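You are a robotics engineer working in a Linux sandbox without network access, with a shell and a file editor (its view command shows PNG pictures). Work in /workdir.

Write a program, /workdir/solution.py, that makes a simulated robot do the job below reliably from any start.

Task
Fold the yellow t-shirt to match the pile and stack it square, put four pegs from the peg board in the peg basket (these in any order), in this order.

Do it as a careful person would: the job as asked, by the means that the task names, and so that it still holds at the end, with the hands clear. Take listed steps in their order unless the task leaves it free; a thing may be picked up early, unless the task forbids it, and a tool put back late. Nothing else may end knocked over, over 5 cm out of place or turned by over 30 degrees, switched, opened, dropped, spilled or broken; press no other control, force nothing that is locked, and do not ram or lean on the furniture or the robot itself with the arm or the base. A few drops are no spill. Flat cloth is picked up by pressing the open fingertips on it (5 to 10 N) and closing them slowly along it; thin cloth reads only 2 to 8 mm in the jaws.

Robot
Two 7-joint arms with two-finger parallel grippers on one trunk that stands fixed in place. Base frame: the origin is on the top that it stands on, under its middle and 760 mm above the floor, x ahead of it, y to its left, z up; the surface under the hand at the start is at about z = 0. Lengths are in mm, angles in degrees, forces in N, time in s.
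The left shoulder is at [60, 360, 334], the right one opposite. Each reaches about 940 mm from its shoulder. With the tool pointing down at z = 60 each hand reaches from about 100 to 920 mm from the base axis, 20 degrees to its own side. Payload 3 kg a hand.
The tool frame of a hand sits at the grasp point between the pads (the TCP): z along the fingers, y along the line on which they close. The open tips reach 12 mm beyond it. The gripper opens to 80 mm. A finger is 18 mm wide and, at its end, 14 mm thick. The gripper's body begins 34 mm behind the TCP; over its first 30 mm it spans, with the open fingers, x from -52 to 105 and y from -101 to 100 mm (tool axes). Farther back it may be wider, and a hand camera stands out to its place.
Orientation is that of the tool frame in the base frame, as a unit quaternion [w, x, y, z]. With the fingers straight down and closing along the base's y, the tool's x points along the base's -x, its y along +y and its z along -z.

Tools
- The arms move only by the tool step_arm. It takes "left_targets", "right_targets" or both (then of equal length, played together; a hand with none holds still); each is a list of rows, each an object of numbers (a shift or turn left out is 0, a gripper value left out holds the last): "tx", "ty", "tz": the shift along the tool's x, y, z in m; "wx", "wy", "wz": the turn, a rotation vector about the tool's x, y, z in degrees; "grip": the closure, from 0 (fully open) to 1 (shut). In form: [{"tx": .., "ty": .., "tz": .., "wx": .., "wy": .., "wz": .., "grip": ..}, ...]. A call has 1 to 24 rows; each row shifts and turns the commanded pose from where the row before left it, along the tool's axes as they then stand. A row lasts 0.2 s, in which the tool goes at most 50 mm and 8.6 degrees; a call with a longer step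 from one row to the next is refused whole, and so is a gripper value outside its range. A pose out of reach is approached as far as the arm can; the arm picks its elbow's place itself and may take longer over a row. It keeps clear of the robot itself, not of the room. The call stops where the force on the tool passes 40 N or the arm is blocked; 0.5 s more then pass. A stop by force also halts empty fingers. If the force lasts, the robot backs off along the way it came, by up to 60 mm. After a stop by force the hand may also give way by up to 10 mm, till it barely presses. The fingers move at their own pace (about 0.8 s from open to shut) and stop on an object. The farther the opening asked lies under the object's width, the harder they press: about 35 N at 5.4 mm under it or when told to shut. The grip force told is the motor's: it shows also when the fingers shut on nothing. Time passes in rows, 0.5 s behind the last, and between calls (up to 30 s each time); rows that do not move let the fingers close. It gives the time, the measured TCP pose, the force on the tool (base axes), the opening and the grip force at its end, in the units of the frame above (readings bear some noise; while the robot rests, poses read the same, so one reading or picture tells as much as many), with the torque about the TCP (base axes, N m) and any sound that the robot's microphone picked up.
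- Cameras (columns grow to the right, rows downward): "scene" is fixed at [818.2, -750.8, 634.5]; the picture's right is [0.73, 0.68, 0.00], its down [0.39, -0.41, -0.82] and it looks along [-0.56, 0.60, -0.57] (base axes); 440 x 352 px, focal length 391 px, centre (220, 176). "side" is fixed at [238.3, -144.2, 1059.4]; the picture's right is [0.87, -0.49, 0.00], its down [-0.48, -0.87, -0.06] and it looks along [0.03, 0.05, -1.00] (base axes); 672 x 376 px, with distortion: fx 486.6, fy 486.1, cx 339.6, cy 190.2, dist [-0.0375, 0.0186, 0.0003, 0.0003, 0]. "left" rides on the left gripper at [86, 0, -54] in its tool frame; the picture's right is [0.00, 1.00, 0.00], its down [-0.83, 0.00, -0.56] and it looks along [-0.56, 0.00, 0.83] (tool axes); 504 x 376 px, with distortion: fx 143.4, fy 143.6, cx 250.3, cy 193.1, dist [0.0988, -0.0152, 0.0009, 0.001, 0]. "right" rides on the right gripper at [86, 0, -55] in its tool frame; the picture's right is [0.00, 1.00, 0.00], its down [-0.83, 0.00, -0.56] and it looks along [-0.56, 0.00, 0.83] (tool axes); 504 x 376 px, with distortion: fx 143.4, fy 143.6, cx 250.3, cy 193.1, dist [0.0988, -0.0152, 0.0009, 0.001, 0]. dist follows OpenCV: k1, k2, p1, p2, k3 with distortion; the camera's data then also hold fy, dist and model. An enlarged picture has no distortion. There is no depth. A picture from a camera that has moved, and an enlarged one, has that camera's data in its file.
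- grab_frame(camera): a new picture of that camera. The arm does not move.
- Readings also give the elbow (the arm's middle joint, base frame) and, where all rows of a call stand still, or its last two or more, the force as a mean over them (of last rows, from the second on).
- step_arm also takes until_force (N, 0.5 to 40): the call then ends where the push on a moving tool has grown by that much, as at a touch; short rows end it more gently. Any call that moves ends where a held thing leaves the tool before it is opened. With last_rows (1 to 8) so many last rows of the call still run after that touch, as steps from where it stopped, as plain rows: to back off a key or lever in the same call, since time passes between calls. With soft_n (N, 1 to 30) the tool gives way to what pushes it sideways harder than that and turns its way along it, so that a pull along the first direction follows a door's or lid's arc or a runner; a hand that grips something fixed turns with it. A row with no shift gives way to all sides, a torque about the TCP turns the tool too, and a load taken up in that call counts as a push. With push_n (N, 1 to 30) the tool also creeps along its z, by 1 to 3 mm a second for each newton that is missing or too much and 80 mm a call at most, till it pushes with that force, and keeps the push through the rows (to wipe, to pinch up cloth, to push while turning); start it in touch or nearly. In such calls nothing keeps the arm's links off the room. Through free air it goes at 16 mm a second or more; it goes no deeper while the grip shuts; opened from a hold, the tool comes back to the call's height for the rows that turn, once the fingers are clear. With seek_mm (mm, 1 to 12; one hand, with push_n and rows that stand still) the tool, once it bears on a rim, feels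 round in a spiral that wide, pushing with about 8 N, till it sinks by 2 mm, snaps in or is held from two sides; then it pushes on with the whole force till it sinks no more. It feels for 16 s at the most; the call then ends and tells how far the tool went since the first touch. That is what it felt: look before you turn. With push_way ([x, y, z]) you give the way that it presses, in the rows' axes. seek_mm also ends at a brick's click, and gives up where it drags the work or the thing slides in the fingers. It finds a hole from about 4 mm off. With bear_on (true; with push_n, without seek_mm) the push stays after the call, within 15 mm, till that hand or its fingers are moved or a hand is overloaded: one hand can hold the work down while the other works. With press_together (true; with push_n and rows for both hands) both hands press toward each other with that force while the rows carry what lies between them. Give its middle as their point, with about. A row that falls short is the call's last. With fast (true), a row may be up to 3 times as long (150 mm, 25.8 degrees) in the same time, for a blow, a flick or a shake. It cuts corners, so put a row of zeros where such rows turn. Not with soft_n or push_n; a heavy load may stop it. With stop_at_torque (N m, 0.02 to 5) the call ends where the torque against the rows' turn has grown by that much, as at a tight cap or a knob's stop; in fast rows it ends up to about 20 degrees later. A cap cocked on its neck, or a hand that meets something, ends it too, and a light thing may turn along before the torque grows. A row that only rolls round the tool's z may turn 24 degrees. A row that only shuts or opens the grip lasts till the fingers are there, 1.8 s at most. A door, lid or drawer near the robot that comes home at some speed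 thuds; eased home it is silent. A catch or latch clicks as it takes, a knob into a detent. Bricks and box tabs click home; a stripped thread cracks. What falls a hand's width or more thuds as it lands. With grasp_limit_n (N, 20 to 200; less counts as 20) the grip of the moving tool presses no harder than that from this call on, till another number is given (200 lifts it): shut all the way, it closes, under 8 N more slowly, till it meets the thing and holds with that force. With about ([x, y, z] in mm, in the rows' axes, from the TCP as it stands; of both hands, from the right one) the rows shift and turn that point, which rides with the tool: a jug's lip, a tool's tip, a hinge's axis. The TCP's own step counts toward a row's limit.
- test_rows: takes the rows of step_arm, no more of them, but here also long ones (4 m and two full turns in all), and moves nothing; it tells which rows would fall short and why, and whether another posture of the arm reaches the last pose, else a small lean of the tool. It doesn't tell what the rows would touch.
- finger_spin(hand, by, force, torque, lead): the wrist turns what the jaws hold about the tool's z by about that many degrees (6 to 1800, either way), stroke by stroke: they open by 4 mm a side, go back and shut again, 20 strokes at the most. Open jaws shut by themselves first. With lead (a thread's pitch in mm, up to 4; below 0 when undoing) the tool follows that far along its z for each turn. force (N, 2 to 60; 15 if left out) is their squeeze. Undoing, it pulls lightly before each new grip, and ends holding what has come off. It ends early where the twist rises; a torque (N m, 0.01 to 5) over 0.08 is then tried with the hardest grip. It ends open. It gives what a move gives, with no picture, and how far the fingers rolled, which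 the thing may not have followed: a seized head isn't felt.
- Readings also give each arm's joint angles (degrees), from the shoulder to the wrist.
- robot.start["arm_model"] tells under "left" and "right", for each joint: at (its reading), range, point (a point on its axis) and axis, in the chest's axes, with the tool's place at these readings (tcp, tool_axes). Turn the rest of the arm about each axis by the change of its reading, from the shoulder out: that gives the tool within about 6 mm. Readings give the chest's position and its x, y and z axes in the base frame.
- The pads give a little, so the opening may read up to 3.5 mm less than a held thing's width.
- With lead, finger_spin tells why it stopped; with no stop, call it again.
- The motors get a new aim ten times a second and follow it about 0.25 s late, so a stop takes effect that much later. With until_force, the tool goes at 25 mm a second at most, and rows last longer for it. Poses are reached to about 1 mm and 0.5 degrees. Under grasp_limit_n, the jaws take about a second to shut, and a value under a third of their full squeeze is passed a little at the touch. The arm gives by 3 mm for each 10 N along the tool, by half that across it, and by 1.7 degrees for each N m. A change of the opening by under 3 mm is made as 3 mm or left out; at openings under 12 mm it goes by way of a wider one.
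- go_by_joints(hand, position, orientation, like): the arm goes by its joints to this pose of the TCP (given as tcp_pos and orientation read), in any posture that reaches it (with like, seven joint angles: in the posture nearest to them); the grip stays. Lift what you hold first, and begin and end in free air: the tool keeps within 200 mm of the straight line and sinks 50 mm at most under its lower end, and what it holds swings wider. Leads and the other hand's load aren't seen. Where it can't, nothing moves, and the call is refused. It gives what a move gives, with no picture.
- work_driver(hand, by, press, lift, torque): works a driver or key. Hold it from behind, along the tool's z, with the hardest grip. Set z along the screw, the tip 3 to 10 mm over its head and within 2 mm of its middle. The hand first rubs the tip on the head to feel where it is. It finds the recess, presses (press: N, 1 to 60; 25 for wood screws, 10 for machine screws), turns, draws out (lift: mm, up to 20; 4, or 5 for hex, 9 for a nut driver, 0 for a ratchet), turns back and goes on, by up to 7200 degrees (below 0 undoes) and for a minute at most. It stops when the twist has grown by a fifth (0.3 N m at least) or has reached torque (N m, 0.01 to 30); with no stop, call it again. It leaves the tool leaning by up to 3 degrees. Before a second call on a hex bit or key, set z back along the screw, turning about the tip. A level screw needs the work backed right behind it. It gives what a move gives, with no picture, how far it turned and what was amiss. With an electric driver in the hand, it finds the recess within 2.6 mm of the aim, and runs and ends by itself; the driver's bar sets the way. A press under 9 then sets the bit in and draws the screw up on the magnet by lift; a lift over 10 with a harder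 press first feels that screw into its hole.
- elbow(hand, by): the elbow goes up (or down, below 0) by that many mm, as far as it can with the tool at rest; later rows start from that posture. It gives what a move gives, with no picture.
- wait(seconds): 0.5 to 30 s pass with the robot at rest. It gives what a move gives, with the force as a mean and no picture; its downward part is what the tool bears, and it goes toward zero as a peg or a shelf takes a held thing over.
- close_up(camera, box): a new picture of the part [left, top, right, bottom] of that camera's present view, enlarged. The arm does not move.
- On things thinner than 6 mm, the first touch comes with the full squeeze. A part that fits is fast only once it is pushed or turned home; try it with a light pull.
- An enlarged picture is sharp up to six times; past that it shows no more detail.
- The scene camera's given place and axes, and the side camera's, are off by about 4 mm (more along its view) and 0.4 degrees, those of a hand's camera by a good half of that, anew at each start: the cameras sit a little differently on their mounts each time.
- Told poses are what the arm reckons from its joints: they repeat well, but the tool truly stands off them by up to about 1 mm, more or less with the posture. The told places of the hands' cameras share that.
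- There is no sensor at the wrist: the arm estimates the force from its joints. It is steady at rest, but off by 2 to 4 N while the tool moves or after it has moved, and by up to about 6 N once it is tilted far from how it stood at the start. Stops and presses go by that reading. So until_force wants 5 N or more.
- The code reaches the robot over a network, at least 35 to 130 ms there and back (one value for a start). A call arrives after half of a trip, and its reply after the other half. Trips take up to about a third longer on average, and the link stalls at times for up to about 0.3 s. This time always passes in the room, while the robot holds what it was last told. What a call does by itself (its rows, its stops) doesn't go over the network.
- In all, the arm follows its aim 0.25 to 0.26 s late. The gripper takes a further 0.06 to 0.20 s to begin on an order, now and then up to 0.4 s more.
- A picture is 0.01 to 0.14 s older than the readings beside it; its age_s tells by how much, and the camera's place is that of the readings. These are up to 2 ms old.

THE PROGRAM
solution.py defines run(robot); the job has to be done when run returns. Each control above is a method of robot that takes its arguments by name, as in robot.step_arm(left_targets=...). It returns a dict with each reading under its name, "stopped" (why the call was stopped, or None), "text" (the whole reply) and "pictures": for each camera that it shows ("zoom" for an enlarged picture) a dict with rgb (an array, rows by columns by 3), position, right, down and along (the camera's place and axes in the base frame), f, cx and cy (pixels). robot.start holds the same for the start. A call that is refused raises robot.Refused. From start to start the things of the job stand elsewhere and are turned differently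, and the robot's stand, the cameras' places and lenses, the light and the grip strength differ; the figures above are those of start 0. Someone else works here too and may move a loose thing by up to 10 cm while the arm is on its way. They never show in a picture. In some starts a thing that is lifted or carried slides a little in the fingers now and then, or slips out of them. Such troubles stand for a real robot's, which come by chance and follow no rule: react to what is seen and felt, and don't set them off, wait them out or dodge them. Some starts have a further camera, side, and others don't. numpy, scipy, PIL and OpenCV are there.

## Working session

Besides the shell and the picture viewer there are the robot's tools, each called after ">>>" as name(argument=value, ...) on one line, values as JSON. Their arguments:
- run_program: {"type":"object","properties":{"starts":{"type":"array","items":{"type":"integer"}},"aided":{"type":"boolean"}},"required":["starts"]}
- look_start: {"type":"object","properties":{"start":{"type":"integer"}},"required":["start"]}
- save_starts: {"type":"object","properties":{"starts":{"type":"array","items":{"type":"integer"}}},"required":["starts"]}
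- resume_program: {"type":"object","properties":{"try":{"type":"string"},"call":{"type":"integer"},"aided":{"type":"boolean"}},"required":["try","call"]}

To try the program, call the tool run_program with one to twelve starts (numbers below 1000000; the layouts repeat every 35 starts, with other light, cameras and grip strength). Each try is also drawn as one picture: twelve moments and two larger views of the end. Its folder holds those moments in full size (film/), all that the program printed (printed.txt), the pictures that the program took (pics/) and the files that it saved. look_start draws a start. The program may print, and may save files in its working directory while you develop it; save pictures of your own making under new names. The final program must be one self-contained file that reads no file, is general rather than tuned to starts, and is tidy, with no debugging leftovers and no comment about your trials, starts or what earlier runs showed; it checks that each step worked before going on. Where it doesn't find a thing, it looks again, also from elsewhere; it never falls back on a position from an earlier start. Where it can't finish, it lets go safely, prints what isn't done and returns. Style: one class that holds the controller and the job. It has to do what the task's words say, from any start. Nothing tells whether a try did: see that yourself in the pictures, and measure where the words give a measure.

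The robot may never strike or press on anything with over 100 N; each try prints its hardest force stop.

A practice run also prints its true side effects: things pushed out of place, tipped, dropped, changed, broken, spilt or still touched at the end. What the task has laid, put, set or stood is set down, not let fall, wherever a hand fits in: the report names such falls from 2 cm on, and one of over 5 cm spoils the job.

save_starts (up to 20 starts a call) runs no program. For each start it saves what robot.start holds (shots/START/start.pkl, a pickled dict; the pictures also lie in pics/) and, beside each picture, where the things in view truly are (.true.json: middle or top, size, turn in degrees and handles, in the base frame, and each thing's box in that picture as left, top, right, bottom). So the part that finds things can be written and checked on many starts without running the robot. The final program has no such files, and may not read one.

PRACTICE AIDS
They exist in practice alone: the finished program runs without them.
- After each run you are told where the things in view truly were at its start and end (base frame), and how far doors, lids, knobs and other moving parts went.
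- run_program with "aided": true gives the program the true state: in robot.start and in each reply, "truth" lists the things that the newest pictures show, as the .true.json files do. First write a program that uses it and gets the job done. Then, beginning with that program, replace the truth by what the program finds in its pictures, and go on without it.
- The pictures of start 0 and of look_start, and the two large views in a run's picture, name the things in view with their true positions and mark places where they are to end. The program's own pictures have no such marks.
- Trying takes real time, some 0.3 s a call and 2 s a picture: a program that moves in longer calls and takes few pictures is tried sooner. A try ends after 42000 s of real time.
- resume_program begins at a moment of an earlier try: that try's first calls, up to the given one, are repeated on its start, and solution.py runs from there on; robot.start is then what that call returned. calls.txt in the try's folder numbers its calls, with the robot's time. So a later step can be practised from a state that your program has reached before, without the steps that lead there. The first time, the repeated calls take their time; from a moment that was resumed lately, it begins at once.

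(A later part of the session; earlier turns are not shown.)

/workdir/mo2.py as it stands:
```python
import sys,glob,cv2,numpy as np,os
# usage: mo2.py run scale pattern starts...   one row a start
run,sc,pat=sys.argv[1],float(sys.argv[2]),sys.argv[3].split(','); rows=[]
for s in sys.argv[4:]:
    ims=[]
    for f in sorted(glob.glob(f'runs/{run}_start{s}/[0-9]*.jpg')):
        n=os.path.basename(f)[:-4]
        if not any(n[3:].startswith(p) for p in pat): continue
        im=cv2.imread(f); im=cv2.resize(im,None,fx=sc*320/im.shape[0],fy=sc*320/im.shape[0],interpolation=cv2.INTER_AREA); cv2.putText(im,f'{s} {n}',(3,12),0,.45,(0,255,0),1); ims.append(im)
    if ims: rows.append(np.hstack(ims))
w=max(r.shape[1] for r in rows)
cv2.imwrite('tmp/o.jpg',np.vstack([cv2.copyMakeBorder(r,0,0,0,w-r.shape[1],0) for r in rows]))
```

>>> run_program(starts=[1,3,15,18,24,25,28,30,32,34,9,2], aided=true)

```text
start 1: the program ran to its end; ended at 170 s after 79 calls; force stops 0; side effects: none; picture: runs/015_start1/film.png
truly, at the start (base frame, mm): yellow t-shirt middle [368.0, -72.0, 30.0], its own corners (two of the hem, then the upper outer ends) [[439.0, -65.0, 2.0], [384.0, -71.0, 1.0], [332.0, 29.0, 1.0], [428.0, -148.0, 1.0]], the middle of its top edge [281.0, -46.0, 4.0], 20% lying open; peg middle [328.0, -394.0, 18.0], turned 97.0 degrees; peg basket top [540.0, -424.0, 5.0], turned 80.0 degrees; peg middle [374.0, -390.0, 18.0], turned 92.0 degrees; peg middle [419.0, -386.0, 18.0], turned 99.0 degrees; peg middle [282.0, -398.0, 18.0], turned 90.0 degrees; peg board middle [351.0, -392.0, 5.0], turned 95.0 degrees; peg basket middle [540.0, -424.0, 25.0], turned 80.0 degrees
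truly, at the end (base frame, mm): yellow t-shirt middle [433.0, 320.0, 66.0], its own corners (two of the hem, then the upper outer ends) [[367.0, 175.0, 61.0], [329.0, 338.0, 58.0], [373.0, 350.0, 81.0], [406.0, 299.0, 67.0]], the middle of its top edge [333.0, 320.0, 54.0], 27% lying open; peg middle [328.0, -394.0, 18.0], turned 97.0 degrees; peg basket top [540.0, -424.0, 5.0], turned 80.0 degrees; peg middle [374.0, -390.0, 18.0], turned 92.0 degrees; peg middle [419.0, -386.0, 18.0], turned 99.0 degrees; peg middle [282.0, -398.0, 18.0], turned 90.0 degrees; folded blue t-shirt middle [394.0, 300.0, 41.0], turned 105.0 degrees; folded white t-shirt middle [390.0, 300.0, 20.0], turned 104.0 degrees; peg board middle [351.0, -392.0, 5.0], turned 95.0 degrees; linen board middle [393.0, 303.0, 5.0], turned 104.0 degrees; peg basket middle [540.0, -424.0, 25.0], turned 80.0 degrees; wooden tea box lid middle [250.0, 614.0, 71.0], turned to -0.0 degrees (shut 0.0, open 105.0); wooden tea box middle [250.0, 615.0, 34.0], turned 0.0 degrees
truly, parts that move: wooden tea box lid turns from 0 (shut) to 105 (open) degrees: -0 at the start, -0 to -0 on the way, -0 at the end

start 3: the program ran to its end; ended at 313 s after 160 calls; force stops 0; side effects: none; picture: runs/015_start3/film.png
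truly, at the start (base frame, mm): yellow t-shirt middle [368.0, -72.0, 30.0], its own corners (two of the hem, then the upper outer ends) [[439.0, -65.0, 2.0], [384.0, -71.0, 1.0], [332.0, 29.0, 1.0], [428.0, -148.0, 1.0]], the middle of its top edge [281.0, -46.0, 4.0], 20% lying open; peg middle [359.0, -342.0, 18.0], turned 99.0 degrees; peg basket top [537.0, -384.0, 5.0], turned 81.0 degrees; peg middle [314.0, -352.0, 18.0], turned 104.0 degrees; peg middle [404.0, -333.0, 18.0], turned 106.0 degrees; peg middle [272.0, -408.0, 18.0], turned -99.0 degrees; peg basket middle [537.0, -384.0, 25.0], turned 81.0 degrees; peg board middle [337.0, -347.0, 5.0], turned 102.0 degrees
truly, at the end (base frame, mm): yellow t-shirt middle [455.0, -13.0, 17.0], its own corners (two of the hem, then the upper outer ends) [[339.0, 56.0, 21.0], [387.0, 55.0, 45.0], [524.0, -44.0, 17.0], [462.0, -54.0, 22.0]], the middle of its top edge [589.0, -28.0, 4.0], 30% lying open; peg middle [546.0, -393.0, 13.0], turned 80.0 degrees; peg basket top [534.0, -384.0, 5.0], turned 81.0 degrees; peg middle [507.0, -386.0, 13.0], turned 82.0 degrees; peg middle [532.0, -403.0, 29.0], turned 168.0 degrees; peg middle [531.0, -365.0, 29.0], turned -10.0 degrees; folded blue t-shirt middle [413.0, 332.0, 41.0], turned 79.0 degrees; folded white t-shirt middle [413.0, 343.0, 20.0], turned 78.0 degrees; linen board middle [413.0, 335.0, 5.0], turned 78.0 degrees; peg board middle [350.0, -333.0, 5.0], turned 96.0 degrees; peg basket middle [534.0, -384.0, 25.0], turned 81.0 degrees; wooden tea box lid middle [250.0, 614.0, 71.0], turned to -0.0 degrees (shut 0.0, open 105.0); wooden tea box middle [250.0, 615.0, 34.0], turned 0.0 degrees
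truly, parts that move: wooden tea box lid turns from 0 (shut) to 105 (open) degrees: -0 at the start, -0 to -0 on the way, -0 at the end
pegs 4

start 15: the program ran to its end; ended at 313 s after 160 calls; force stops 0; side effects: none; picture: runs/015_start15/film.png
truly, at the start (base frame, mm): yellow t-shirt middle [368.0, -22.0, 30.0], its own corners (two of the hem, then the upper outer ends) [[439.0, -15.0, 2.0], [384.0, -21.0, 1.0], [332.0, 79.0, 1.0], [428.0, -98.0, 1.0]], the middle of its top edge [281.0, 4.0, 4.0], 20% lying open; peg middle [381.0, -391.0, 18.0], turned 0.0 degrees; peg basket top [533.0, -360.0, 5.0], turned 89.0 degrees; peg middle [278.0, -372.0, 18.0], turned -99.0 degrees; peg middle [366.0, -325.0, 18.0], turned 87.0 degrees; peg middle [320.0, -324.0, 18.0], turned 92.0 degrees; peg basket middle [533.0, -360.0, 25.0], turned 89.0 degrees; peg board middle [343.0, -325.0, 5.0], turned 90.0 degrees
truly, at the end (base frame, mm): yellow t-shirt middle [445.0, 325.0, 65.0], its own corners (two of the hem, then the upper outer ends) [[341.0, 253.0, 27.0], [395.0, 423.0, 61.0], [398.0, 416.0, 64.0], [432.0, 299.0, 59.0]], the middle of its top edge [326.0, 346.0, 53.0], 30% lying open; peg middle [554.0, -335.0, 13.0], turned 108.0 degrees; peg basket top [534.0, -359.0, 5.0], turned 89.0 degrees; peg middle [512.0, -361.0, 13.0], turned 88.0 degrees; peg middle [520.0, -332.0, 29.0], turned 5.0 degrees; peg middle [533.0, -376.0, 29.0], turned -180.0 degrees; folded blue t-shirt middle [426.0, 332.0, 41.0], turned 73.0 degrees; folded white t-shirt middle [427.0, 338.0, 20.0], turned 71.0 degrees; linen board middle [426.0, 335.0, 5.0], turned 72.0 degrees; peg board middle [343.0, -325.0, 5.0], turned 90.0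 degrees; peg basket middle [534.0, -359.0, 25.0], turned 89.0 degrees; wooden tea box lid middle [250.0, 664.0, 71.0], turned to -0.0 degrees (shut 0.0, open 105.0); wooden tea box middle [250.0, 665.0, 34.0], turned 0.0 degrees
truly, parts that move: wooden tea box lid turns from 0 (shut) to 105 (open) degrees: -0 at the start, -0 to -0 on the way, -0 at the end
pegs 4

start 18: the program ran to its end; ended at 372 s after 180 calls; force stops 1, the hardest at 40 N; side effects: none; picture: runs/015_start18/film.png
truly, at the start (base frame, mm): yellow t-shirt middle [368.0, -72.0, 30.0], its own corners (two of the hem, then the upper outer ends) [[439.0, -65.0, 2.0], [384.0, -71.0, 1.0], [332.0, 29.0, 1.0], [428.0, -148.0, 1.0]], the middle of its top edge [281.0, -46.0, 4.0], 20% lying open; peg middle [318.0, -367.0, 18.0], turned 85.0 degrees; peg basket top [536.0, -387.0, 5.0], turned 89.0 degrees; peg middle [247.0, -355.0, 17.0], turned -119.0 degrees; peg middle [409.0, -377.0, 18.0], turned 87.0 degrees; peg middle [364.0, -372.0, 18.0], turned 80.0 degrees; peg basket middle [536.0, -387.0, 25.0], turned 89.0 degrees; peg board middle [341.0, -369.0, 5.0], turned 83.0 degrees
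truly, at the end (base frame, mm): yellow t-shirt middle [414.0, -47.0, 16.0], its own corners (two of the hem, then the upper outer ends) [[476.0, -143.0, 47.0], [455.0, 2.0, 65.0], [437.0, -8.0, 30.0], [444.0, -98.0, 9.0]], the middle of its top edge [527.0, -53.0, 2.0], 30% lying open; peg middle [557.0, -390.0, 13.0], turned 90.0 degrees; peg basket top [537.0, -387.0, 5.0], turned 89.0 degrees; peg middle [519.0, -392.0, 13.0], turned 90.0 degrees; peg middle [530.0, -367.0, 29.0], turned -1.0 degrees; peg middle [536.0, -406.0, 29.0], turned 180.0 degrees; folded blue t-shirt middle [387.0, 327.0, 41.0], turned 76.0 degrees; folded white t-shirt middle [387.0, 335.0, 20.0], turned 75.0 degrees; peg board middle [341.0, -369.0, 5.0], turned 83.0 degrees; linen board middle [387.0, 329.0, 5.0], turned 76.0 degrees; peg basket middle [537.0, -387.0, 25.0], turned 89.0 degrees; wooden tea box lid middle [250.0, 614.0, 71.0], turned to -0.0 degrees (shut 0.0, open 105.0); wooden tea box middle [250.0, 615.0, 34.0], turned 0.0 degrees
truly, parts that move: wooden tea box lid turns from 0 (shut) to 105 (open) degrees: -0 at the start, -0 to -0 on the way, -0 at the end
pegs 4

start 24: the program ran to its end; ended at 220 s after 102 calls; force stops 0; side effects: none; picture: runs/015_start24/film.png
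truly, at the start (base frame, mm): yellow t-shirt middle [318.0, -22.0, 30.0], its own corners (two of the hem, then the upper outer ends) [[389.0, -15.0, 2.0], [334.0, -21.0, 1.0], [282.0, 79.0, 1.0], [378.0, -98.0, 1.0]], the middle of its top edge [231.0, 4.0, 4.0], 20% lying open; peg middle [218.0, -322.0, 18.0], turned -72.0 degrees; peg basket top [489.0, -353.0, 5.0], turned 83.0 degrees; peg middle [370.0, -338.0, 18.0], turned 98.0 degrees; peg middle [278.0, -344.0, 18.0], turned 96.0 degrees; peg middle [324.0, -341.0, 18.0], turned 91.0 degrees; peg basket middle [489.0, -353.0, 25.0], turned 83.0 degrees; peg board middle [301.0, -343.0, 5.0], turned 94.0 degrees
truly, at the end (base frame, mm): yellow t-shirt middle [398.0, 362.0, 66.0], its own corners (two of the hem, then the upper outer ends) [[360.0, 246.0, 69.0], [293.0, 399.0, 65.0], [325.0, 349.0, 72.0], [441.0, 278.0, 68.0]], the middle of its top edge [289.0, 304.0, 53.0], 29% lying open; peg middle [218.0, -322.0, 18.0], turned -72.0 degrees; peg basket top [489.0, -353.0, 5.0], turned 83.0 degrees; peg middle [370.0, -338.0, 18.0], turned 98.0 degrees; peg middle [278.0, -344.0, 18.0], turned 96.0 degrees; peg middle [324.0, -341.0, 18.0], turned 91.0 degrees; folded blue t-shirt middle [369.0, 343.0, 41.0], turned 121.0 degrees; folded white t-shirt middle [366.0, 350.0, 20.0], turned 120.0 degrees; linen board middle [367.0, 345.0, 5.0], turned 120.0 degrees; peg basket middle [489.0, -353.0, 25.0], turned 83.0 degrees; peg board middle [301.0, -343.0, 5.0], turned 94.0 degrees; wooden tea box lid middle [200.0, 664.0, 71.0], turned to -0.0 degrees (shut 0.0, open 105.0)
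truly, parts that move: wooden tea box lid turns from 0 (shut) to 105 (open) degrees: -0 at the start, -0 to -0 on the way, -0 at the end

start 25: the program ran to its end; ended at 341 s after 161 calls; force stops 1, the hardest at 40 N; side effects: none; picture: runs/015_start25/film.png
truly, at the start (base frame, mm): yellow t-shirt middle [368.0, -72.0, 30.0], its own corners (two of the hem, then the upper outer ends) [[439.0, -65.0, 2.0], [384.0, -71.0, 1.0], [332.0, 29.0, 1.0], [428.0, -148.0, 1.0]], the middle of its top edge [281.0, -46.0, 4.0], 20% lying open; peg middle [244.0, -369.0, 18.0], turned 145.0 degrees; peg basket top [538.0, -414.0, 5.0], turned 102.0 degrees; peg middle [402.0, -351.0, 18.0], turned 99.0 degrees; peg middle [356.0, -354.0, 18.0], turned 92.0 degrees; peg middle [311.0, -358.0, 18.0], turned 97.0 degrees; peg basket middle [538.0, -414.0, 25.0], turned 102.0 degrees; peg board middle [334.0, -356.0, 5.0], turned 95.0 degrees; folded blue t-shirt middle [390.0, 309.0, 41.0], turned 96.0 degrees
truly, at the end (base frame, mm): yellow t-shirt middle [398.0, -99.0, 14.0], its own corners (two of the hem, then the upper outer ends) [[539.0, 69.0, 2.0], [232.0, 64.0, 3.0], [224.0, -128.0, 4.0], [568.0, -135.0, 1.0]], the middle of its top edge [383.0, -82.0, 2.0], 57% lying open; peg middle [559.0, -413.0, 13.0], turned 100.0 degrees; peg basket top [540.0, -414.0, 5.0], turned 102.0 degrees; peg middle [521.0, -422.0, 13.0], turned 102.0 degrees; peg middle [537.0, -394.0, 29.0], turned 12.0 degrees; peg middle [544.0, -432.0, 29.0], turned 12.0 degrees; folded blue t-shirt middle [390.0, 309.0, 41.0], turned 96.0 degrees; folded white t-shirt middle [386.0, 309.0, 20.0], turned 95.0 degrees; peg board middle [334.0,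 -356.0, 5.0], turned 95.0 degrees; linen board middle [390.0, 312.0, 5.0], turned 96.0 degrees; peg basket middle [540.0, -414.0, 25.0], turned 102.0 degrees; wooden tea box lid middle [250.0, 614.0, 71.0], turned to -0.0 degrees (shut 0.0, open 105.0); wooden tea box middle [250.0, 615.0, 34.0], turned 0.0 degrees
truly, parts that move: wooden tea box lid turns from 0 (shut) to 105 (open) degrees: -0 at the start, -0 to -0 on the way, -0 at the end
pegs 4

start 28: the program ran to its end; ended at 194 s after 89 calls; force stops 0; side effects: none; picture: runs/015_start28/film.png
truly, at the start (base frame, mm): yellow t-shirt middle [386.0, -47.0, 30.0], its own corners (two of the hem, then the upper outer ends) [[315.0, -55.0, 2.0], [370.0, -49.0, 1.0], [422.0, -149.0, 1.0], [326.0, 28.0, 1.0]], the middle of its top edge [473.0, -74.0, 4.0], 20% lying open; peg middle [405.0, -428.0, 18.0], turned 78.0 degrees; peg basket top [538.0, -405.0, 5.0], turned 94.0 degrees; peg middle [316.0, -403.0, 18.0], turned 76.0 degrees; peg middle [272.0, -390.0, 18.0], turned 69.0 degrees; peg middle [361.0, -416.0, 18.0], turned 71.0 degrees; peg basket middle [538.0, -405.0, 25.0], turned 94.0 degrees; peg board middle [338.0, -409.0, 5.0], turned 74.0 degrees
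truly, at the end (base frame, mm): yellow t-shirt middle [438.0, 266.0, 65.0], its own corners (two of the hem, then the upper outer ends) [[338.0, 216.0, 53.0], [339.0, 336.0, 77.0], [402.0, 279.0, 67.0], [410.0, 279.0, 57.0]], the middle of its top edge [334.0, 266.0, 61.0], 25% lying open; peg middle [405.0, -428.0, 18.0], turned 78.0 degrees; peg basket top [538.0, -405.0, 5.0], turned 94.0 degrees; peg middle [316.0, -403.0, 18.0], turned 76.0 degrees; peg middle [272.0, -390.0, 18.0], turned 69.0 degrees; peg middle [361.0, -416.0, 18.0], turned 71.0 degrees; folded blue t-shirt middle [392.0, 283.0, 41.0], turned 77.0 degrees; peg board middle [338.0, -409.0, 5.0], turned 74.0 degrees; folded white t-shirt middle [393.0, 292.0, 20.0], turned 76.0 degrees; peg basket middle [538.0, -405.0, 25.0], turned 94.0 degrees; linen board middle [392.0, 286.0, 5.0], turned 76.0 degrees; wooden tea box lid middle [250.0, 614.0, 71.0], turned to -0.0 degrees (shut 0.0, open 105.0); wooden tea box middle [250.0, 615.0, 34.0], turned 0.0 degrees
truly, parts that move: wooden tea box lid turns from 0 (shut) to 105 (open) degrees: -0 at the start, -0 to -0 on the way, -0 at the end

start 30: the program ran to its end; ended at 305 s after 161 calls; force stops 0; side effects: none; picture: runs/015_start30/film.png
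truly, at the start (base frame, mm): yellow t-shirt middle [368.0, -72.0, 30.0], its own corners (two of the hem, then the upper outer ends) [[439.0, -65.0, 2.0], [384.0, -71.0, 1.0], [332.0, 29.0, 1.0], [428.0, -148.0, 1.0]], the middle of its top edge [281.0, -46.0, 4.0], 20% lying open; peg middle [316.0, -354.0, 18.0], turned 106.0 degrees; peg basket top [537.0, -424.0, 5.0], turned 93.0 degrees; peg middle [361.0, -342.0, 18.0], turned 101.0 degrees; peg middle [406.0, -331.0, 18.0], turned 108.0 degrees; peg middle [272.0, -365.0, 18.0], turned 99.0 degrees; peg basket middle [537.0, -424.0, 25.0], turned 93.0 degrees; peg board middle [339.0, -348.0, 5.0], turned 104.0 degrees; folded blue t-shirt middle [428.0, 273.0, 41.0], turned 120.0 degrees; folded white t-shirt middle [425.0, 280.0, 20.0], turned 119.0 degrees; linen board middle [427.0, 275.0, 5.0], turned 119.0 degrees
truly, at the end (base frame, mm): yellow t-shirt middle [471.0, 300.0, 65.0], its own corners (two of the hem, then the upper outer ends) [[393.0, 180.0, 74.0], [333.0, 296.0, 72.0], [412.0, 365.0, 81.0], [502.0, 279.0, 65.0]], the middle of its top edge [386.0, 250.0, 57.0], 26% lying open; peg middle [555.0, -428.0, 13.0], turned 92.0 degrees; peg basket top [538.0, -425.0, 5.0], turned 92.0 degrees; peg middle [514.0, -428.0, 13.0], turned 92.0 degrees; peg middle [546.0, -402.0, 29.0], turned 3.0 degrees; peg middle [534.0, -444.0, 29.0], turned 2.0 degrees; folded blue t-shirt middle [428.0, 273.0, 41.0], turned 120.0 degrees; peg board middle [339.0, -348.0, 5.0], turned 104.0 degrees; folded white t-shirt middle [425.0, 280.0, 20.0], turned 119.0 degrees; peg basket middle [538.0, -425.0, 25.0], turned 92.0 degrees; linen board middle [427.0, 275.0, 5.0], turned 119.0 degrees; wooden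 tea box lid middle [250.0, 614.0, 71.0], turned to -0.0 degrees (shut 0.0, open 105.0); wooden tea box middle [250.0, 615.0, 34.0], turned 0.0 degrees
truly, parts that move: wooden tea box lid turns from 0 (shut) to 105 (open) degrees: -0 at the start, -0 to -0 on the way, -0 at the end
pegs 4

start 32: the program ran to its end; ended at 316 s after 162 calls; force stops 0; side effects: none; picture: runs/015_start32/film.png
truly, at the start (base frame, mm): yellow t-shirt middle [368.0, 28.0, 30.0], its own corners (two of the hem, then the upper outer ends) [[439.0, 35.0, 2.0], [384.0, 29.0, 1.0], [332.0, 129.0, 1.0], [428.0, -48.0, 1.0]], the middle of its top edge [281.0, 54.0, 4.0], 20% lying open; peg middle [365.0, -242.0, 18.0], turned 89.0 degrees; peg basket top [542.0, -270.0, 5.0], turned 100.0 degrees; peg middle [273.0, -245.0, 18.0], turned 87.0 degrees; peg middle [424.0, -209.0, 18.0], turned 113.0 degrees; peg middle [319.0, -244.0, 18.0], turned 94.0 degrees; peg basket middle [542.0, -270.0, 25.0], turned 100.0 degrees; peg board middle [342.0, -243.0, 5.0], turned 92.0 degrees
truly, at the end (base frame, mm): yellow t-shirt middle [390.0, 383.0, 65.0], its own corners (two of the hem, then the upper outer ends) [[335.0, 286.0, 24.0], [359.0, 479.0, 58.0], [337.0, 449.0, 54.0], [315.0, 332.0, 62.0]], the middle of its top edge [272.0, 432.0, 42.0], 33% lying open; peg middle [564.0, -268.0, 13.0], turned 100.0 degrees; peg basket top [544.0, -270.0, 5.0], turned 100.0 degrees; peg middle [527.0, -275.0, 13.0], turned 100.0 degrees; peg middle [534.0, -253.0, 29.0], turned 10.0 degrees; peg middle [543.0, -289.0, 29.0], turned 10.0 degrees; folded blue t-shirt middle [382.0, 387.0, 41.0], turned 79.0 degrees; folded white t-shirt middle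 [382.0, 397.0, 20.0], turned 77.0 degrees; linen board middle [383.0, 389.0, 5.0], turned 78.0 degrees; peg board middle [342.0, -243.0, 5.0], turned 92.0 degrees; peg basket middle [544.0, -270.0, 25.0], turned 100.0 degrees; wooden tea box lid middle [250.0, 714.0, 71.0], turned to -0.0 degrees (shut 0.0, open 105.0)
truly, parts that move: wooden tea box lid turns from 0 (shut) to 105 (open) degrees: -0 at the start, -0 to -0 on the way, -0 at the end
pegs 4

start 34: the program ran to its end; ended at 276 s after 145 calls; force stops 0; side effects: none; picture: runs/015_start34/film.png
truly, at the start (base frame, mm): yellow t-shirt middle [368.0, -22.0, 30.0], its own corners (two of the hem, then the upper outer ends) [[439.0, -15.0, 2.0], [384.0, -21.0, 1.0], [332.0, 79.0, 1.0], [428.0, -98.0, 1.0]], the middle of its top edge [281.0, 4.0, 4.0], 20% lying open; peg middle [315.0, -349.0, 18.0], turned 78.0 degrees; peg basket top [535.0, -333.0, 5.0], turned 84.0 degrees; peg middle [359.0, -360.0, 18.0], turned 73.0 degrees; peg middle [404.0, -371.0, 18.0], turned 80.0 degrees; peg middle [287.0, -425.0, 8.0], turned 163.0 degrees; peg board middle [337.0, -354.0, 5.0], turned 76.0 degrees; peg basket middle [535.0, -333.0, 25.0], turned 84.0 degrees
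truly, at the end (base frame, mm): yellow t-shirt middle [450.0, 36.0, 15.0], its own corners (two of the hem, then the upper outer ends) [[308.0, 64.0, 15.0], [361.0, 105.0, 19.0], [532.0, 51.0, 20.0], [480.0, -26.0, 13.0]], the middle of its top edge [591.0, 36.0, 3.0], 32% lying open; peg middle [559.0, -338.0, 13.0], turned 84.0 degrees; peg basket top [535.0, -333.0, 5.0], turned 84.0 degrees; peg middle [517.0, -334.0, 13.0], turned 84.0 degrees; peg middle [518.0, -309.0, 44.0], turned -6.0 degrees; peg middle [535.0, -353.0, 29.0], turned -5.0 degrees; folded blue t-shirt middle [367.0, 389.0, 41.0], turned 91.0 degrees; folded white t-shirt middle [364.0, 394.0, 20.0], turned 90.0 degrees; linen board middle [366.0, 392.0, 5.0], turned 91.0 degrees; peg board middle [337.0, -354.0, 5.0], turned 76.0 degrees; peg basket middle [535.0, -333.0, 25.0], turned 84.0 degrees; wooden tea box lid middle [250.0, 664.0, 71.0], turned to -0.0 degrees (shut 0.0, open 105.0); wooden tea box middle [250.0, 665.0, 34.0], turned 0.0 degrees
truly, parts that move: wooden tea box lid turns from 0 (shut) to 105 (open) degrees: -0 at the start, -0 to -0 on the way, -0 at the end
pegs 4

start 9: the program ran to its end; ended at 662 s after 353 calls; force stops 0; side effects: none; picture: runs/015_start9/film.png
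truly, at the start (base frame, mm): yellow t-shirt middle [328.0, 24.0, 30.0], its own corners (two of the hem, then the upper outer ends) [[312.0, -13.0, 1.0], [309.0, 39.0, 1.0], [308.0, 137.0, 1.0], [387.0, -16.0, 1.0]], the middle of its top edge [314.0, 43.0, 46.0], 20% lying open; peg middle [356.0, -240.0, 18.0], turned 102.0 degrees; peg basket top [491.0, -280.0, 5.0], turned 97.0 degrees; peg middle [311.0, -247.0, 18.0], turned 95.0 degrees; peg middle [254.0, -325.0, 18.0], turned -172.0 degrees; peg middle [265.0, -253.0, 18.0], turned 100.0 degrees; peg basket middle [491.0, -280.0, 25.0], turned 97.0 degrees; peg board middle [288.0, -250.0, 5.0], turned 98.0 degrees
truly, at the end (base frame, mm): yellow t-shirt middle [385.0, 53.0, 4.0], its own corners (two of the hem, then the upper outer ends) [[172.0, -115.0, 2.0], [165.0, 199.0, 12.0], [526.0, 214.0, 1.0], [495.0, -176.0, 8.0]], the middle of its top edge [578.0, 66.0, 2.0], 95% lying open; peg middle [507.0, -281.0, 13.0], turned 98.0 degrees; peg basket top [491.0, -280.0, 5.0], turned 97.0 degrees; peg middle [115.0, -175.0, 8.0], turned 100.0 degrees; peg middle [113.0, -166.0, 24.0], turned 101.0 degrees; peg middle [254.0, -325.0, 18.0], turned -172.0 degrees; folded blue t-shirt middle [320.0, 387.0, 41.0], turned 73.0 degrees; folded white t-shirt middle [321.0, 393.0, 20.0], turned 72.0 degrees; linen board middle [321.0, 390.0, 5.0], turned 72.0 degrees; peg basket middle [491.0, -280.0, 25.0], turned 97.0 degrees; peg board middle [288.0, -250.0, 5.0], turned 98.0 degrees
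pegs 1

start 2: the program ran to its end; ended at 221 s after 89 calls; force stops 0; side effects: none; picture: runs/015_start2/film.png
truly, at the start (base frame, mm): yellow t-shirt middle [386.0, -47.0, 30.0], its own corners (two of the hem, then the upper outer ends) [[315.0, -55.0, 2.0], [370.0, -49.0, 1.0], [422.0, -149.0, 1.0], [326.0, 28.0, 1.0]], the middle of its top edge [473.0, -74.0, 4.0], 20% lying open; peg middle [248.0, -344.0, 16.0], turned -82.0 degrees; peg basket top [553.0, -372.0, 5.0], turned 89.0 degrees; peg middle [314.0, -383.0, 18.0], turned 56.0 degrees; peg middle [322.0, -506.0, 8.0], turned 147.0 degrees; peg middle [351.0, -410.0, 18.0], turned 51.0 degrees; peg board middle [332.0, -396.0, 5.0], turned 54.0 degrees; peg basket middle [553.0, -372.0, 25.0], turned 89.0 degrees
truly, at the end (base frame, mm): yellow t-shirt middle [418.0, 301.0, 63.0], its own corners (two of the hem, then the upper outer ends) [[296.0, 210.0, 59.0], [342.0, 405.0, 30.0], [354.0, 296.0, 68.0], [394.0, 279.0, 56.0]], the middle of its top edge [317.0, 258.0, 59.0], 31% lying open; peg middle [248.0, -344.0, 16.0], turned -82.0 degrees; peg basket top [553.0, -372.0, 5.0], turned 89.0 degrees; peg middle [314.0, -383.0, 18.0], turned 56.0 degrees; peg middle [322.0, -506.0, 8.0], turned 147.0 degrees; peg middle [351.0, -410.0, 18.0], turned 51.0 degrees; folded blue t-shirt middle [391.0, 307.0, 41.0], turned 89.0 degrees; folded white t-shirt middle [389.0, 314.0, 20.0], turned 87.0 degrees; peg board middle [332.0, -396.0, 5.0], turned 54.0 degrees; linen board middle [391.0, 310.0, 5.0], turned 88.0 degrees; peg basket middle [553.0, -372.0, 25.0], turned 89.0 degrees; wooden tea box lid middle [250.0, 614.0, 71.0], turned to -0.0 degrees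 (shut 0.0, open 105.0); wooden tea box middle [250.0, 615.0, 34.0], turned 0.0 degrees
truly, parts that move: wooden tea box lid turns from 0 (shut) to 105 (open) degrees: -0 at the start, -0 to -0 on the way, -0 at the end
```

```bash
cd /workdir; for s in 1 3 15 18 24 25 28 30 32 34 9 2; do echo "== $s"; grep -h "variant\|TROUBLE\|MISSED\| shape \| stack \[\|lean \|END" runs/015_start$s/log.txt | cut -c1-170 | head -14; done; python3 mo2.py 015 0.72 strip,mid,packet,hang,stack 1 3 15 18 24 28
```

```text
== 1
    variant 1 {'once': True, 'attempts': 1, 'looks': 6, 'size': 50, 'out': 45}
    shape [386.1, -44.1] -10.1 [422.8, 178.3] out 19.1
    shape [492.8, -66.3] -12.6 [201.6, 182.7] out 7.3
    lean 15 0.0 low 32.0
    stack [34.5, -2.8] -9.5 [190.3, 198.5] edges 69.0 out 27.2 red 2888.0 [49.4, 24.1]
    END
== 3
    variant 3 {'hu': 78, 'pd': 10, 'pg': 54, 'once': True, 'attempts': 1, 'looks': 6, 'size': 50, 'out': 45}
    shape [385.7, -13.6] -10.4 [427.8, 172.8] out 17.7
    shape [455.5, -14.2] -15.4 [261.6, 168.0] out 18.7
    TROUBLE the folded shirt is out of shape fold_shirt>lift_packet>take_near_end
    END
    TROUBLE the peg is not in the jaws basket_pegs>take_peg
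    TROUBLE a hand cannot get to its place basket_pegs>take_peg>clear>travel
    TROUBLE the peg is not where it was seen basket_pegs>take_peg
== 15
    variant 15 {'hd': 26, 'pd': 26, 'pg': 36, 'once': True, 'attempts': 1, 'looks': 6, 'size': 50, 'out': 45}
    shape [407.9, -17.6] -0.25 [426.5, 180.2] out 12.7
    shape [526.4, -17.0] 1.25 [204.3, 180.4] out 4.6
    lean 0 0.0 low 32.0
    stack [8.6, -0.9] 4.5 [217.0, 191.9] edges 20.0 out 16.0 red 2912.0 [44.2, -13.5]
    END
== 18
    variant 18 {'hd': 12, 'hg': 50, 'pd': 22, 'pg': 60, 'pu': 74, 'once': True, 'attempts': 1, 'looks': 6, 'size': 50, 'out': 45}
    shape [397.9, -28.3] -5.8 [414.5, 196.3] out 6.6
    MISSED ['right']
    TROUBLE an arm fell short of its goal fold_shirt>fold_in_half>turn_over>go>play
    END
    TROUBLE stopped in row 8 (left hand): the force on the tool passed its limit at 40 N (the readings are from after the stop); the commanded pose is now the measured on
    TROUBLE the peg is not in the jaws basket_pegs>take_peg
== 24
    variant 24 {'pd': 10, 'pg': 54, 'once': True, 'attempts': 1, 'looks': 6, 'size': 50, 'out': 45}
    shape [346.4, -8.4] 5.4 [422.0, 170.1] out 13.1
    shape [446.1, -5.3] 5.4 [202.4, 173.5] out 5.2
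    lean 40 14.0 low 34.4
    stack [21.4, 5.1] -0.5 [214.1, 189.5] edges 27.2 out 12.4 red 2980.0 [41.3, -3.2]
    END
== 25
    variant 25 {'hu': 78, 'pd': 26, 'pg': 36, 'once': True, 'attempts': 1, 'looks': 6, 'size': 50, 'out': 45}
    MISSED ['left', 'right']
    TROUBLE the shirt does not come open fold_shirt>open_out
    END
== 28
    variant 28 {'hd': 26, 'pd': 22, 'pg': 60, 'pu': 74, 'once': True, 'attempts': 1, 'looks': 6, 'size': 50, 'out': 45}
    shape [388.2, -44.6] -10.9 [431.2, 178.3] out 17.1
    shape [509.4, -68.6] -11.9 [211.5, 181.3] out 8.7
    lean 5 0.0 low 32.0
    stack [33.9, -4.7] 3.5 [183.3, 173.9] edges 59.8 out 15.3 red 2600.0 [67.2, -20.4]
    END
== 30
    variant 30 {'hd': 12, 'hg': 50, 'once': True, 'attempts': 1, 'looks': 6, 'size': 50, 'out': 45}
    shape [394.5, -67.2] -5.9 [427.9, 167.4] out 8.2
    shape [530.0, -81.6] -8.4 [220.9, 168.9] out 3.6
    lean 0 6.0 low 32.0
    stack [36.1, 1.4] 1.5 [201.9, 175.2] edges 49.5 out 12.5 red 3168.0 [70.1, -4.6]
    END
== 32
    variant 32 {'pd': 26, 'pg': 36, 'once': True, 'attempts': 1, 'looks': 6, 'size': 50, 'out': 45}
    shape [414.7, 43.8] -0.97 [426.9, 171.4] out 19.5
    shape [523.8, 40.4] -1.47 [207.9, 174.3] out 4.3
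    lean 10 2.0 low 32.0
    stack [1.87, 0.41] 2.5 [232.5, 200.0] edges 13.4 out 12.7 red 3196.0 [30.8, 4.8]
    END
== 34
    variant 34 {'hu': 78, 'pd': 22, 'pg': 60, 'pu': 74, 'once': True, 'attempts': 1, 'looks': 6, 'size': 50, 'out': 45}
    MISSED ['right']
    MISSED ['right']
    TROUBLE the cloth is not caught fold_side>pinch
    shape [392.6, 25.4] -1.91 [427.3, 167.1] out 20.6
    shape [451.7, 44.0] 6.1 [276.4, 183.9] out 28.2
    TROUBLE the folded shirt is out of shape fold_shirt>lift_packet>take_near_end
    END
== 9
    variant 9 {'once': True, 'attempts': 1, 'looks': 6, 'size': 50, 'out': 45}
    TROUBLE something is in the way of a hand open_out>shake>spread>hoist>pinch
    TROUBLE the shirt does not come open fold_shirt>open_out
    END
    TROUBLE the peg is not where it was seen basket_pegs>take_peg
== 2
    variant 2 {'hd': 12, 'hg': 50, 'pd': 10, 'pg': 54, 'once': True, 'attempts': 1, 'looks': 6, 'size': 50, 'out': 45}
    shape [384.6, -9.5] -1.81 [427.4, 185.5] out 9.2
    shape [506.8, -16.5] -0.81 [209.1, 186.8] out 15.3
    lean 5 0.0 low 32.0
    stack [18.4, 2.6] 4.0 [198.5, 218.1] edges 39.0 out 19.5 red 2956.0 [64.4, -24.4]
    END
```

View /workdir/tmp/o.jpg

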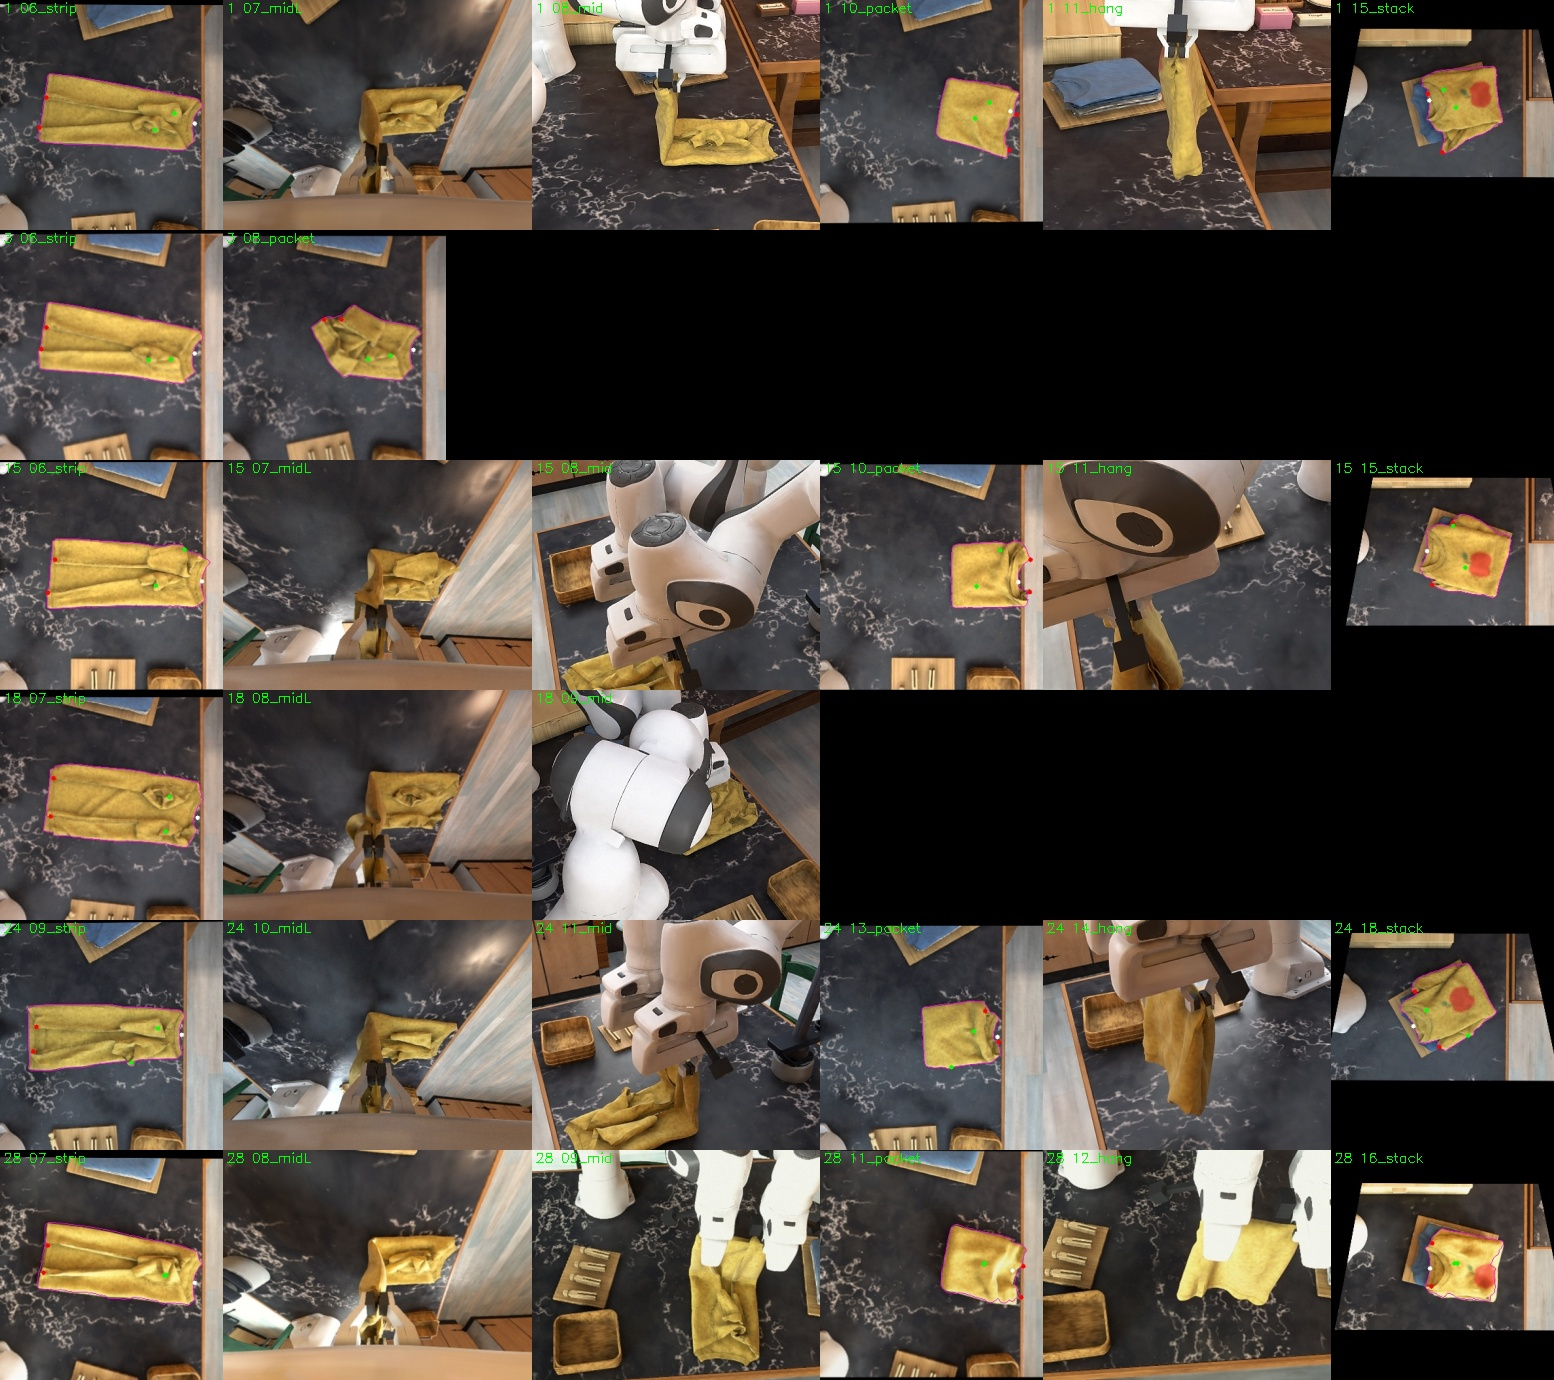

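```bash
cd /workdir; python3 mo2.py 015 0.85 packet,held,over,down,stack,oblique 1 15 24 28 30 32 2; python3 - <<'E'
import cv2; im=cv2.imread('/workdir/tmp/o.jpg'); print(im.shape)
E
```

```text
(1904, 1938, 3)
```

View /workdir/tmp/o.jpg

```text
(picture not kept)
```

```bash
cd /workdir; for s in 1 15 24 28 30 32 2; do echo "== $s"; grep -h "take_near_end\|keep .*\(packet\|held\|over\|down\|stack\)\|spots \|lay_on_pile\| pile \[" runs/015_start$s/log.txt | grep -v "strip" | sed -n '/packet/,$p' | sed 's/F [-0-9]* [-0-9]* [-0-9]* //g; s/\.0//g' | cut -c1-150 | grep -v "lay_on_pile [0-9] "; grep -h "pinch.*push_n" runs/015_start$s/log.txt | tail -2 | sed 's/F [-0-9]* [-0-9]* [-0-9]* //g' | cut -c28-150; done
```

```text
== 1
    keep 10_packet [[586, -164, 10], [606, -66, 2], [530, -31, 9], [490, -75, 17]] [587, -57, 2] 0.26 45
    spots {'left': [[426.2, 17.3], -102.6], 'right': [[399.8, -114.2], 77.4]}
    keep 12_heldL [[479, -165, 103], [515, -22, 106], [496, -17, 177], [499, -75, 187]] [492, -41, 111] 09 317
[3116|152.5] lay_on_pile 16 L 257 334 298 (-1 -0 -2) w7.5 g25 j-63/-24 R 292 204 297 (-1 0 -1) w5 g33 j18/-10
    keep 13_over [[315, 179, 92], [278, 324, 99], [258, 316, 170], [291, 268, 175]] [264, 297, 104] 0.1 312
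[3240|156.5] lay_on_pile 14 L 474 392 84 (1 0 0) w7.8 g24 j-34/-110 R 508 265 84 (1 -1 -0) w5 g33 j59/-13
    keep 14_down [[367, 175, 62], [330, 338, 58], [375, 351, 81], [406, 299, 68]] [333, 320, 54] 0.25 97
    keep 15_stack [[367, 175, 61], [329, 338, 58], [373, 350, 81], [406, 299, 67]] [333, 320, 54] 0.27 96
': 7} 5 L 205 56 16 (-0 0 10) w4.5 g33 j18/0 R 181 -75 18 (0 0 8) w3.2 g33 j17/2
': 7} 5 L 427 16 21 (-1 1 14) w7.8 g25 j29/10 R 401 -114 26 (-0 -0 10) w5.5 g33 j22/-12
== 15
    keep 10_packet [[642, -65, 26], [643, 26, 4], [561, 51, 10], [494, -49, 19]] [610, -36, 2] 0.25 45
    spots {'left': [[451, 48.4], -88.8], 'right': [[450.2, -85.7], 91.2]}
    keep 12_heldL [[537, -113, 89], [532, 54, 106], [511, 55, 139], [539, -53, 196]] [489, -32, 87] 09 307
[3016|150.6] lay_on_pile 16 L 328 435 296 (-2 -1 0) w6.1 g13 j78/129 R 288 308 296 (-1 -1 -0) w5.7 g16 j30/14
    keep 13_over [[300, 269, 82], [347, 440, 95], [328, 441, 125], [316, 327, 184]] [280, 360, 77] 0.1 298
[3135|154.1] lay_on_pile 14 L 542 367 84 (1 1 0) w6.3 g14 j60/74 R 504 241 84 (-0 0 -0) w5.8 g16 j53/10
    keep 14_down [[341, 253, 29], [395, 422, 61], [399, 416, 64], [432, 299, 59]] [327, 345, 53] 0.29 88
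    keep 15_stack [[341, 253, 27], [395, 423, 61], [398, 416, 64], [432, 299, 59]] [326, 346, 53] 0.3 89
': 7} 5 L 230 51 17 (-1 -0 9) w4.0 g6 j19/5 R 217 -83 17 (-1 -1 9) w3.3 g23 j19/11
': 7} 5 L 452 47 23 (-1 0 13) w6.6 g15 j32/25 R 451 -85 23 (-1 -1 13) w6.3 g16 j26/2
== 24
    keep 13_packet [[555, -26, 19], [518, 59, 28], [486, 5, 9], [425, -97, 29]] [551, -13, 3] 0.25 51
    spots {'left': [[352, 53.1], -84.6], 'right': [[359.6, -80.8], 95.4]}
    keep 15_heldL [[445, -67, 102], [461, 65, 131], [422, 9, 158], [441, -98, 219]] [411, -10, 86] 0.1 309
[3727|199.4] lay_on_pile 16 L 228 341 296 (-1 -1 0) w5.6 g30 j-55/-38 R 295 226 296 (-1 -0 -0) w4.8 g30 j43/-12
    keep 16_over [[282, 227, 90], [225, 344, 101], [235, 288, 150], [294, 193, 211]] [237, 260, 85] 09 302
[3834|202.9] lay_on_pile 14 L 423 454 87 (0 -1 -0) w5.5 g30 j-19/-110 R 489 337 87 (0 2 -1) w4.3 g30 j64/-19
    keep 17_down [[360, 247, 69], [295, 398, 66], [326, 351, 74], [441, 278, 69]] [289, 304, 53] 0.28 94
    keep 18_stack [[360, 246, 69], [293, 399, 65], [325, 349, 72], [441, 278, 68]] [289, 304, 53] 0.29 94
': 7} 5 L 151 39 19 (-0 0 6) w2.0 g30 j19/10 R 154 -95 18 (-1 0 7) w2.0 g30 j15/5
': 7} 5 L 352 53 28 (-0 -0 7) w5.7 g29 j22/18 R 360 -79 23 (-1 -0 13) w5.5 g30 j22/-11
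== 28
    keep 11_packet [[618, -158, 8], [624, -71, 7], [515, -65, 15], [514, -66, 32]] [594, -85, 2] 0.27 45
    spots {'left': [[442.3, 21.1], -101.9], 'right': [[417.7, -124.9], 78.1]}
    keep 13_heldL [[518, -147, 108], [511, -38, 99], [498, -72, 192], [522, -72, 194]] [491, -95, 115] 09 319
[3223|173.4] lay_on_pile 16 L 286 383 295 (0 0 1) w7.9 g18 j81/135 R 254 241 297 (2 2 -1) w8.4 g29 j20/40
    keep 14_over [[273, 236, 99], [277, 347, 88], [263, 308, 183], [286, 305, 186]] [250, 284, 108] 08 312
[3337|176.9] lay_on_pile 14 L 507 333 84 (0 1 -0) w7.9 g18 j57/75 R 475 195 84 (1 -2 -0) w8.8 g29 j46/24
    keep 15_down [[338, 217, 53], [339, 336, 79], [401, 280, 67], [410, 279, 57]] [334, 266, 65] 0.21 100
    keep 16_stack [[338, 216, 53], [339, 336, 77], [402, 279, 67], [410, 279, 57]] [334, 266, 61] 0.25 95
': 7} 5 L 211 57 16 (-0 0 10) w4.3 g29 j18/1 R 192 -75 18 (-0 -0 8) w7.6 g5 j17/-6
': 7} 5 L 443 19 22 (-0 1 15) w8.1 g18 j34/28 R 418 -124 22 (-0 -0 14) w8.8 g29 j23/9
== 30
    keep 10_packet [[652, -144, -2], [649, -46, 2], [542, -10, 14], [467, -95, 14]] [587, -72, 6] 0.26 42
    spots {'left': [[445.1, -1.3], -98.4], 'right': [[428.6, -134.3], 81.6]}
    keep 12_heldL [[515, -140, 82], [523, -17, 91], [524, 2, 198], [505, -109, 242]] [502, -73, 123] 08 314
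[2972|142.9] lay_on_pile 16 L 290 270 295 (1 1 1) w6.6 g42 j79/135 R 354 155 294 (1 -0 2) w6.6 g42 j12/37
    keep 13_over [[366, 165, 71], [296, 271, 79], [285, 288, 188], [338, 186, 230]] [311, 214, 111] 08 304
[3118|146.3] lay_on_pile 14 L 489 380 85 (-1 0 -1) w6.6 g42 j66/79 R 553 266 87 (-0 -1 -3) w6.6 g42 j63/23
    keep 14_down [[394, 180, 74], [334, 296, 74], [414, 365, 81], [501, 279, 64]] [387, 251, 58] 0.24 96
    keep 15_stack [[393, 180, 74], [333, 296, 72], [412, 365, 81], [502, 279, 65]] [386, 250, 57] 0.26 90
': 7} 5 L 207 18 16 (-0 0 9) w4.5 g42 j19/1 R 186 -113 17 (-1 0 10) w3.8 g42 j16/-1
': 7} 5 L 446 -3 24 (-0 1 13) w6.8 g42 j30/-2 R 429 -134 24 (-1 -0 12) w6.9 g42 j23/9
== 32
    keep 10_packet [[631, -20, 21], [607, 50, 4], [568, 90, 12], [537, 38, 19]] [625, 52, 6] 0.25 48
    spots {'left': [[446.1, 109.4], -91.5], 'right': [[446, -24.6], 88.5]}
    keep 12_heldL [[539, -55, 107], [536, 124, 112], [522, 97, 114], [533, -15, 113]] [497, 65, 60] 0.11 304
[2875|146.5] lay_on_pile 16 L 277 474 295 (0 0 1) w5.5 g16 j77/131 R 251 344 296 (1 0 0) w2.9 g25 j36/6
    keep 13_over [[276, 305, 100], [298, 489, 103], [285, 461, 104], [275, 340, 99]] [263, 437, 52] 0.11 296
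[2982|149.9] lay_on_pile 14 L 499 432 84 (0 -1 -0) w5.5 g16 j57/76 R 473 302 84 (0 -0 0) w3.1 g25 j60/0
    keep 14_down [[334, 285, 28], [362, 478, 59], [338, 449, 55], [317, 332, 62]] [272, 431, 43] 0.33 93
    keep 15_stack [[335, 286, 24], [359, 479, 58], [337, 449, 54], [315, 332, 62]] [272, 432, 42] 0.33 93
': 7} 5 L 216 114 20 (-1 0 6) w1.8 g25 j16/-11 R 214 -20 18 (0 -0 8) w2.3 g25 j19/1
': 7} 5 L 446 108 24 (0 1 12) w7.5 g7 j25/7 R 446 -24 23 (-0 -0 14) w3.9 g5 j29/-3
== 2
    keep 11_packet [[635, -59, 15], [608, 34, 17], [521, -35, 5], [498, -29, 25]] [581, -46, 2] 0.28 42
    spots {'left': [[412, 51.8], -90.8], 'right': [[408.1, -82.1], 89.2]}
    keep 13_heldL [[487, -89, 73], [492, 82, 91], [466, -32, 154], [494, -39, 183]] [458, -54, 102] 0.1 308
[3538|196.1] lay_on_pile 15 L 272 374 296 (-1 -0 -0) w2.9 g26 j82/138 R 269 240 295 (1 0 1) w6.2 g26 j18/15
    keep 14_over [[286, 235, 62], [300, 410, 80], [261, 300, 137], [287, 284, 172]] [255, 268, 91] 0.11 299
[3618|199.5] lay_on_pile 14 L 496 371 84 (1 1 0) w3 g26 j52/74 R 496 237 85 (-0 1 -1) w6.2 g26 j52/6
    keep 15_down [[297, 211, 60], [342, 405, 30], [355, 297, 71], [395, 279, 56]] [319, 260, 62] 0.3 89
    keep 16_stack [[296, 210, 59], [342, 405, 30], [354, 296, 68], [394, 279, 56]] [317, 258, 59] 0.31 88
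': 7} 5 L 192 63 19 (0 0 6) w3.5 g26 j18/3 R 179 -71 16 (-0 0 9) w3.5 g26 j18/2
': 7} 5 L 412 51 24 (-0 -0 13) w3.0 g26 j25/4 R 409 -81 25 (-1 -0 10) w6.6 g26 j23/0
```

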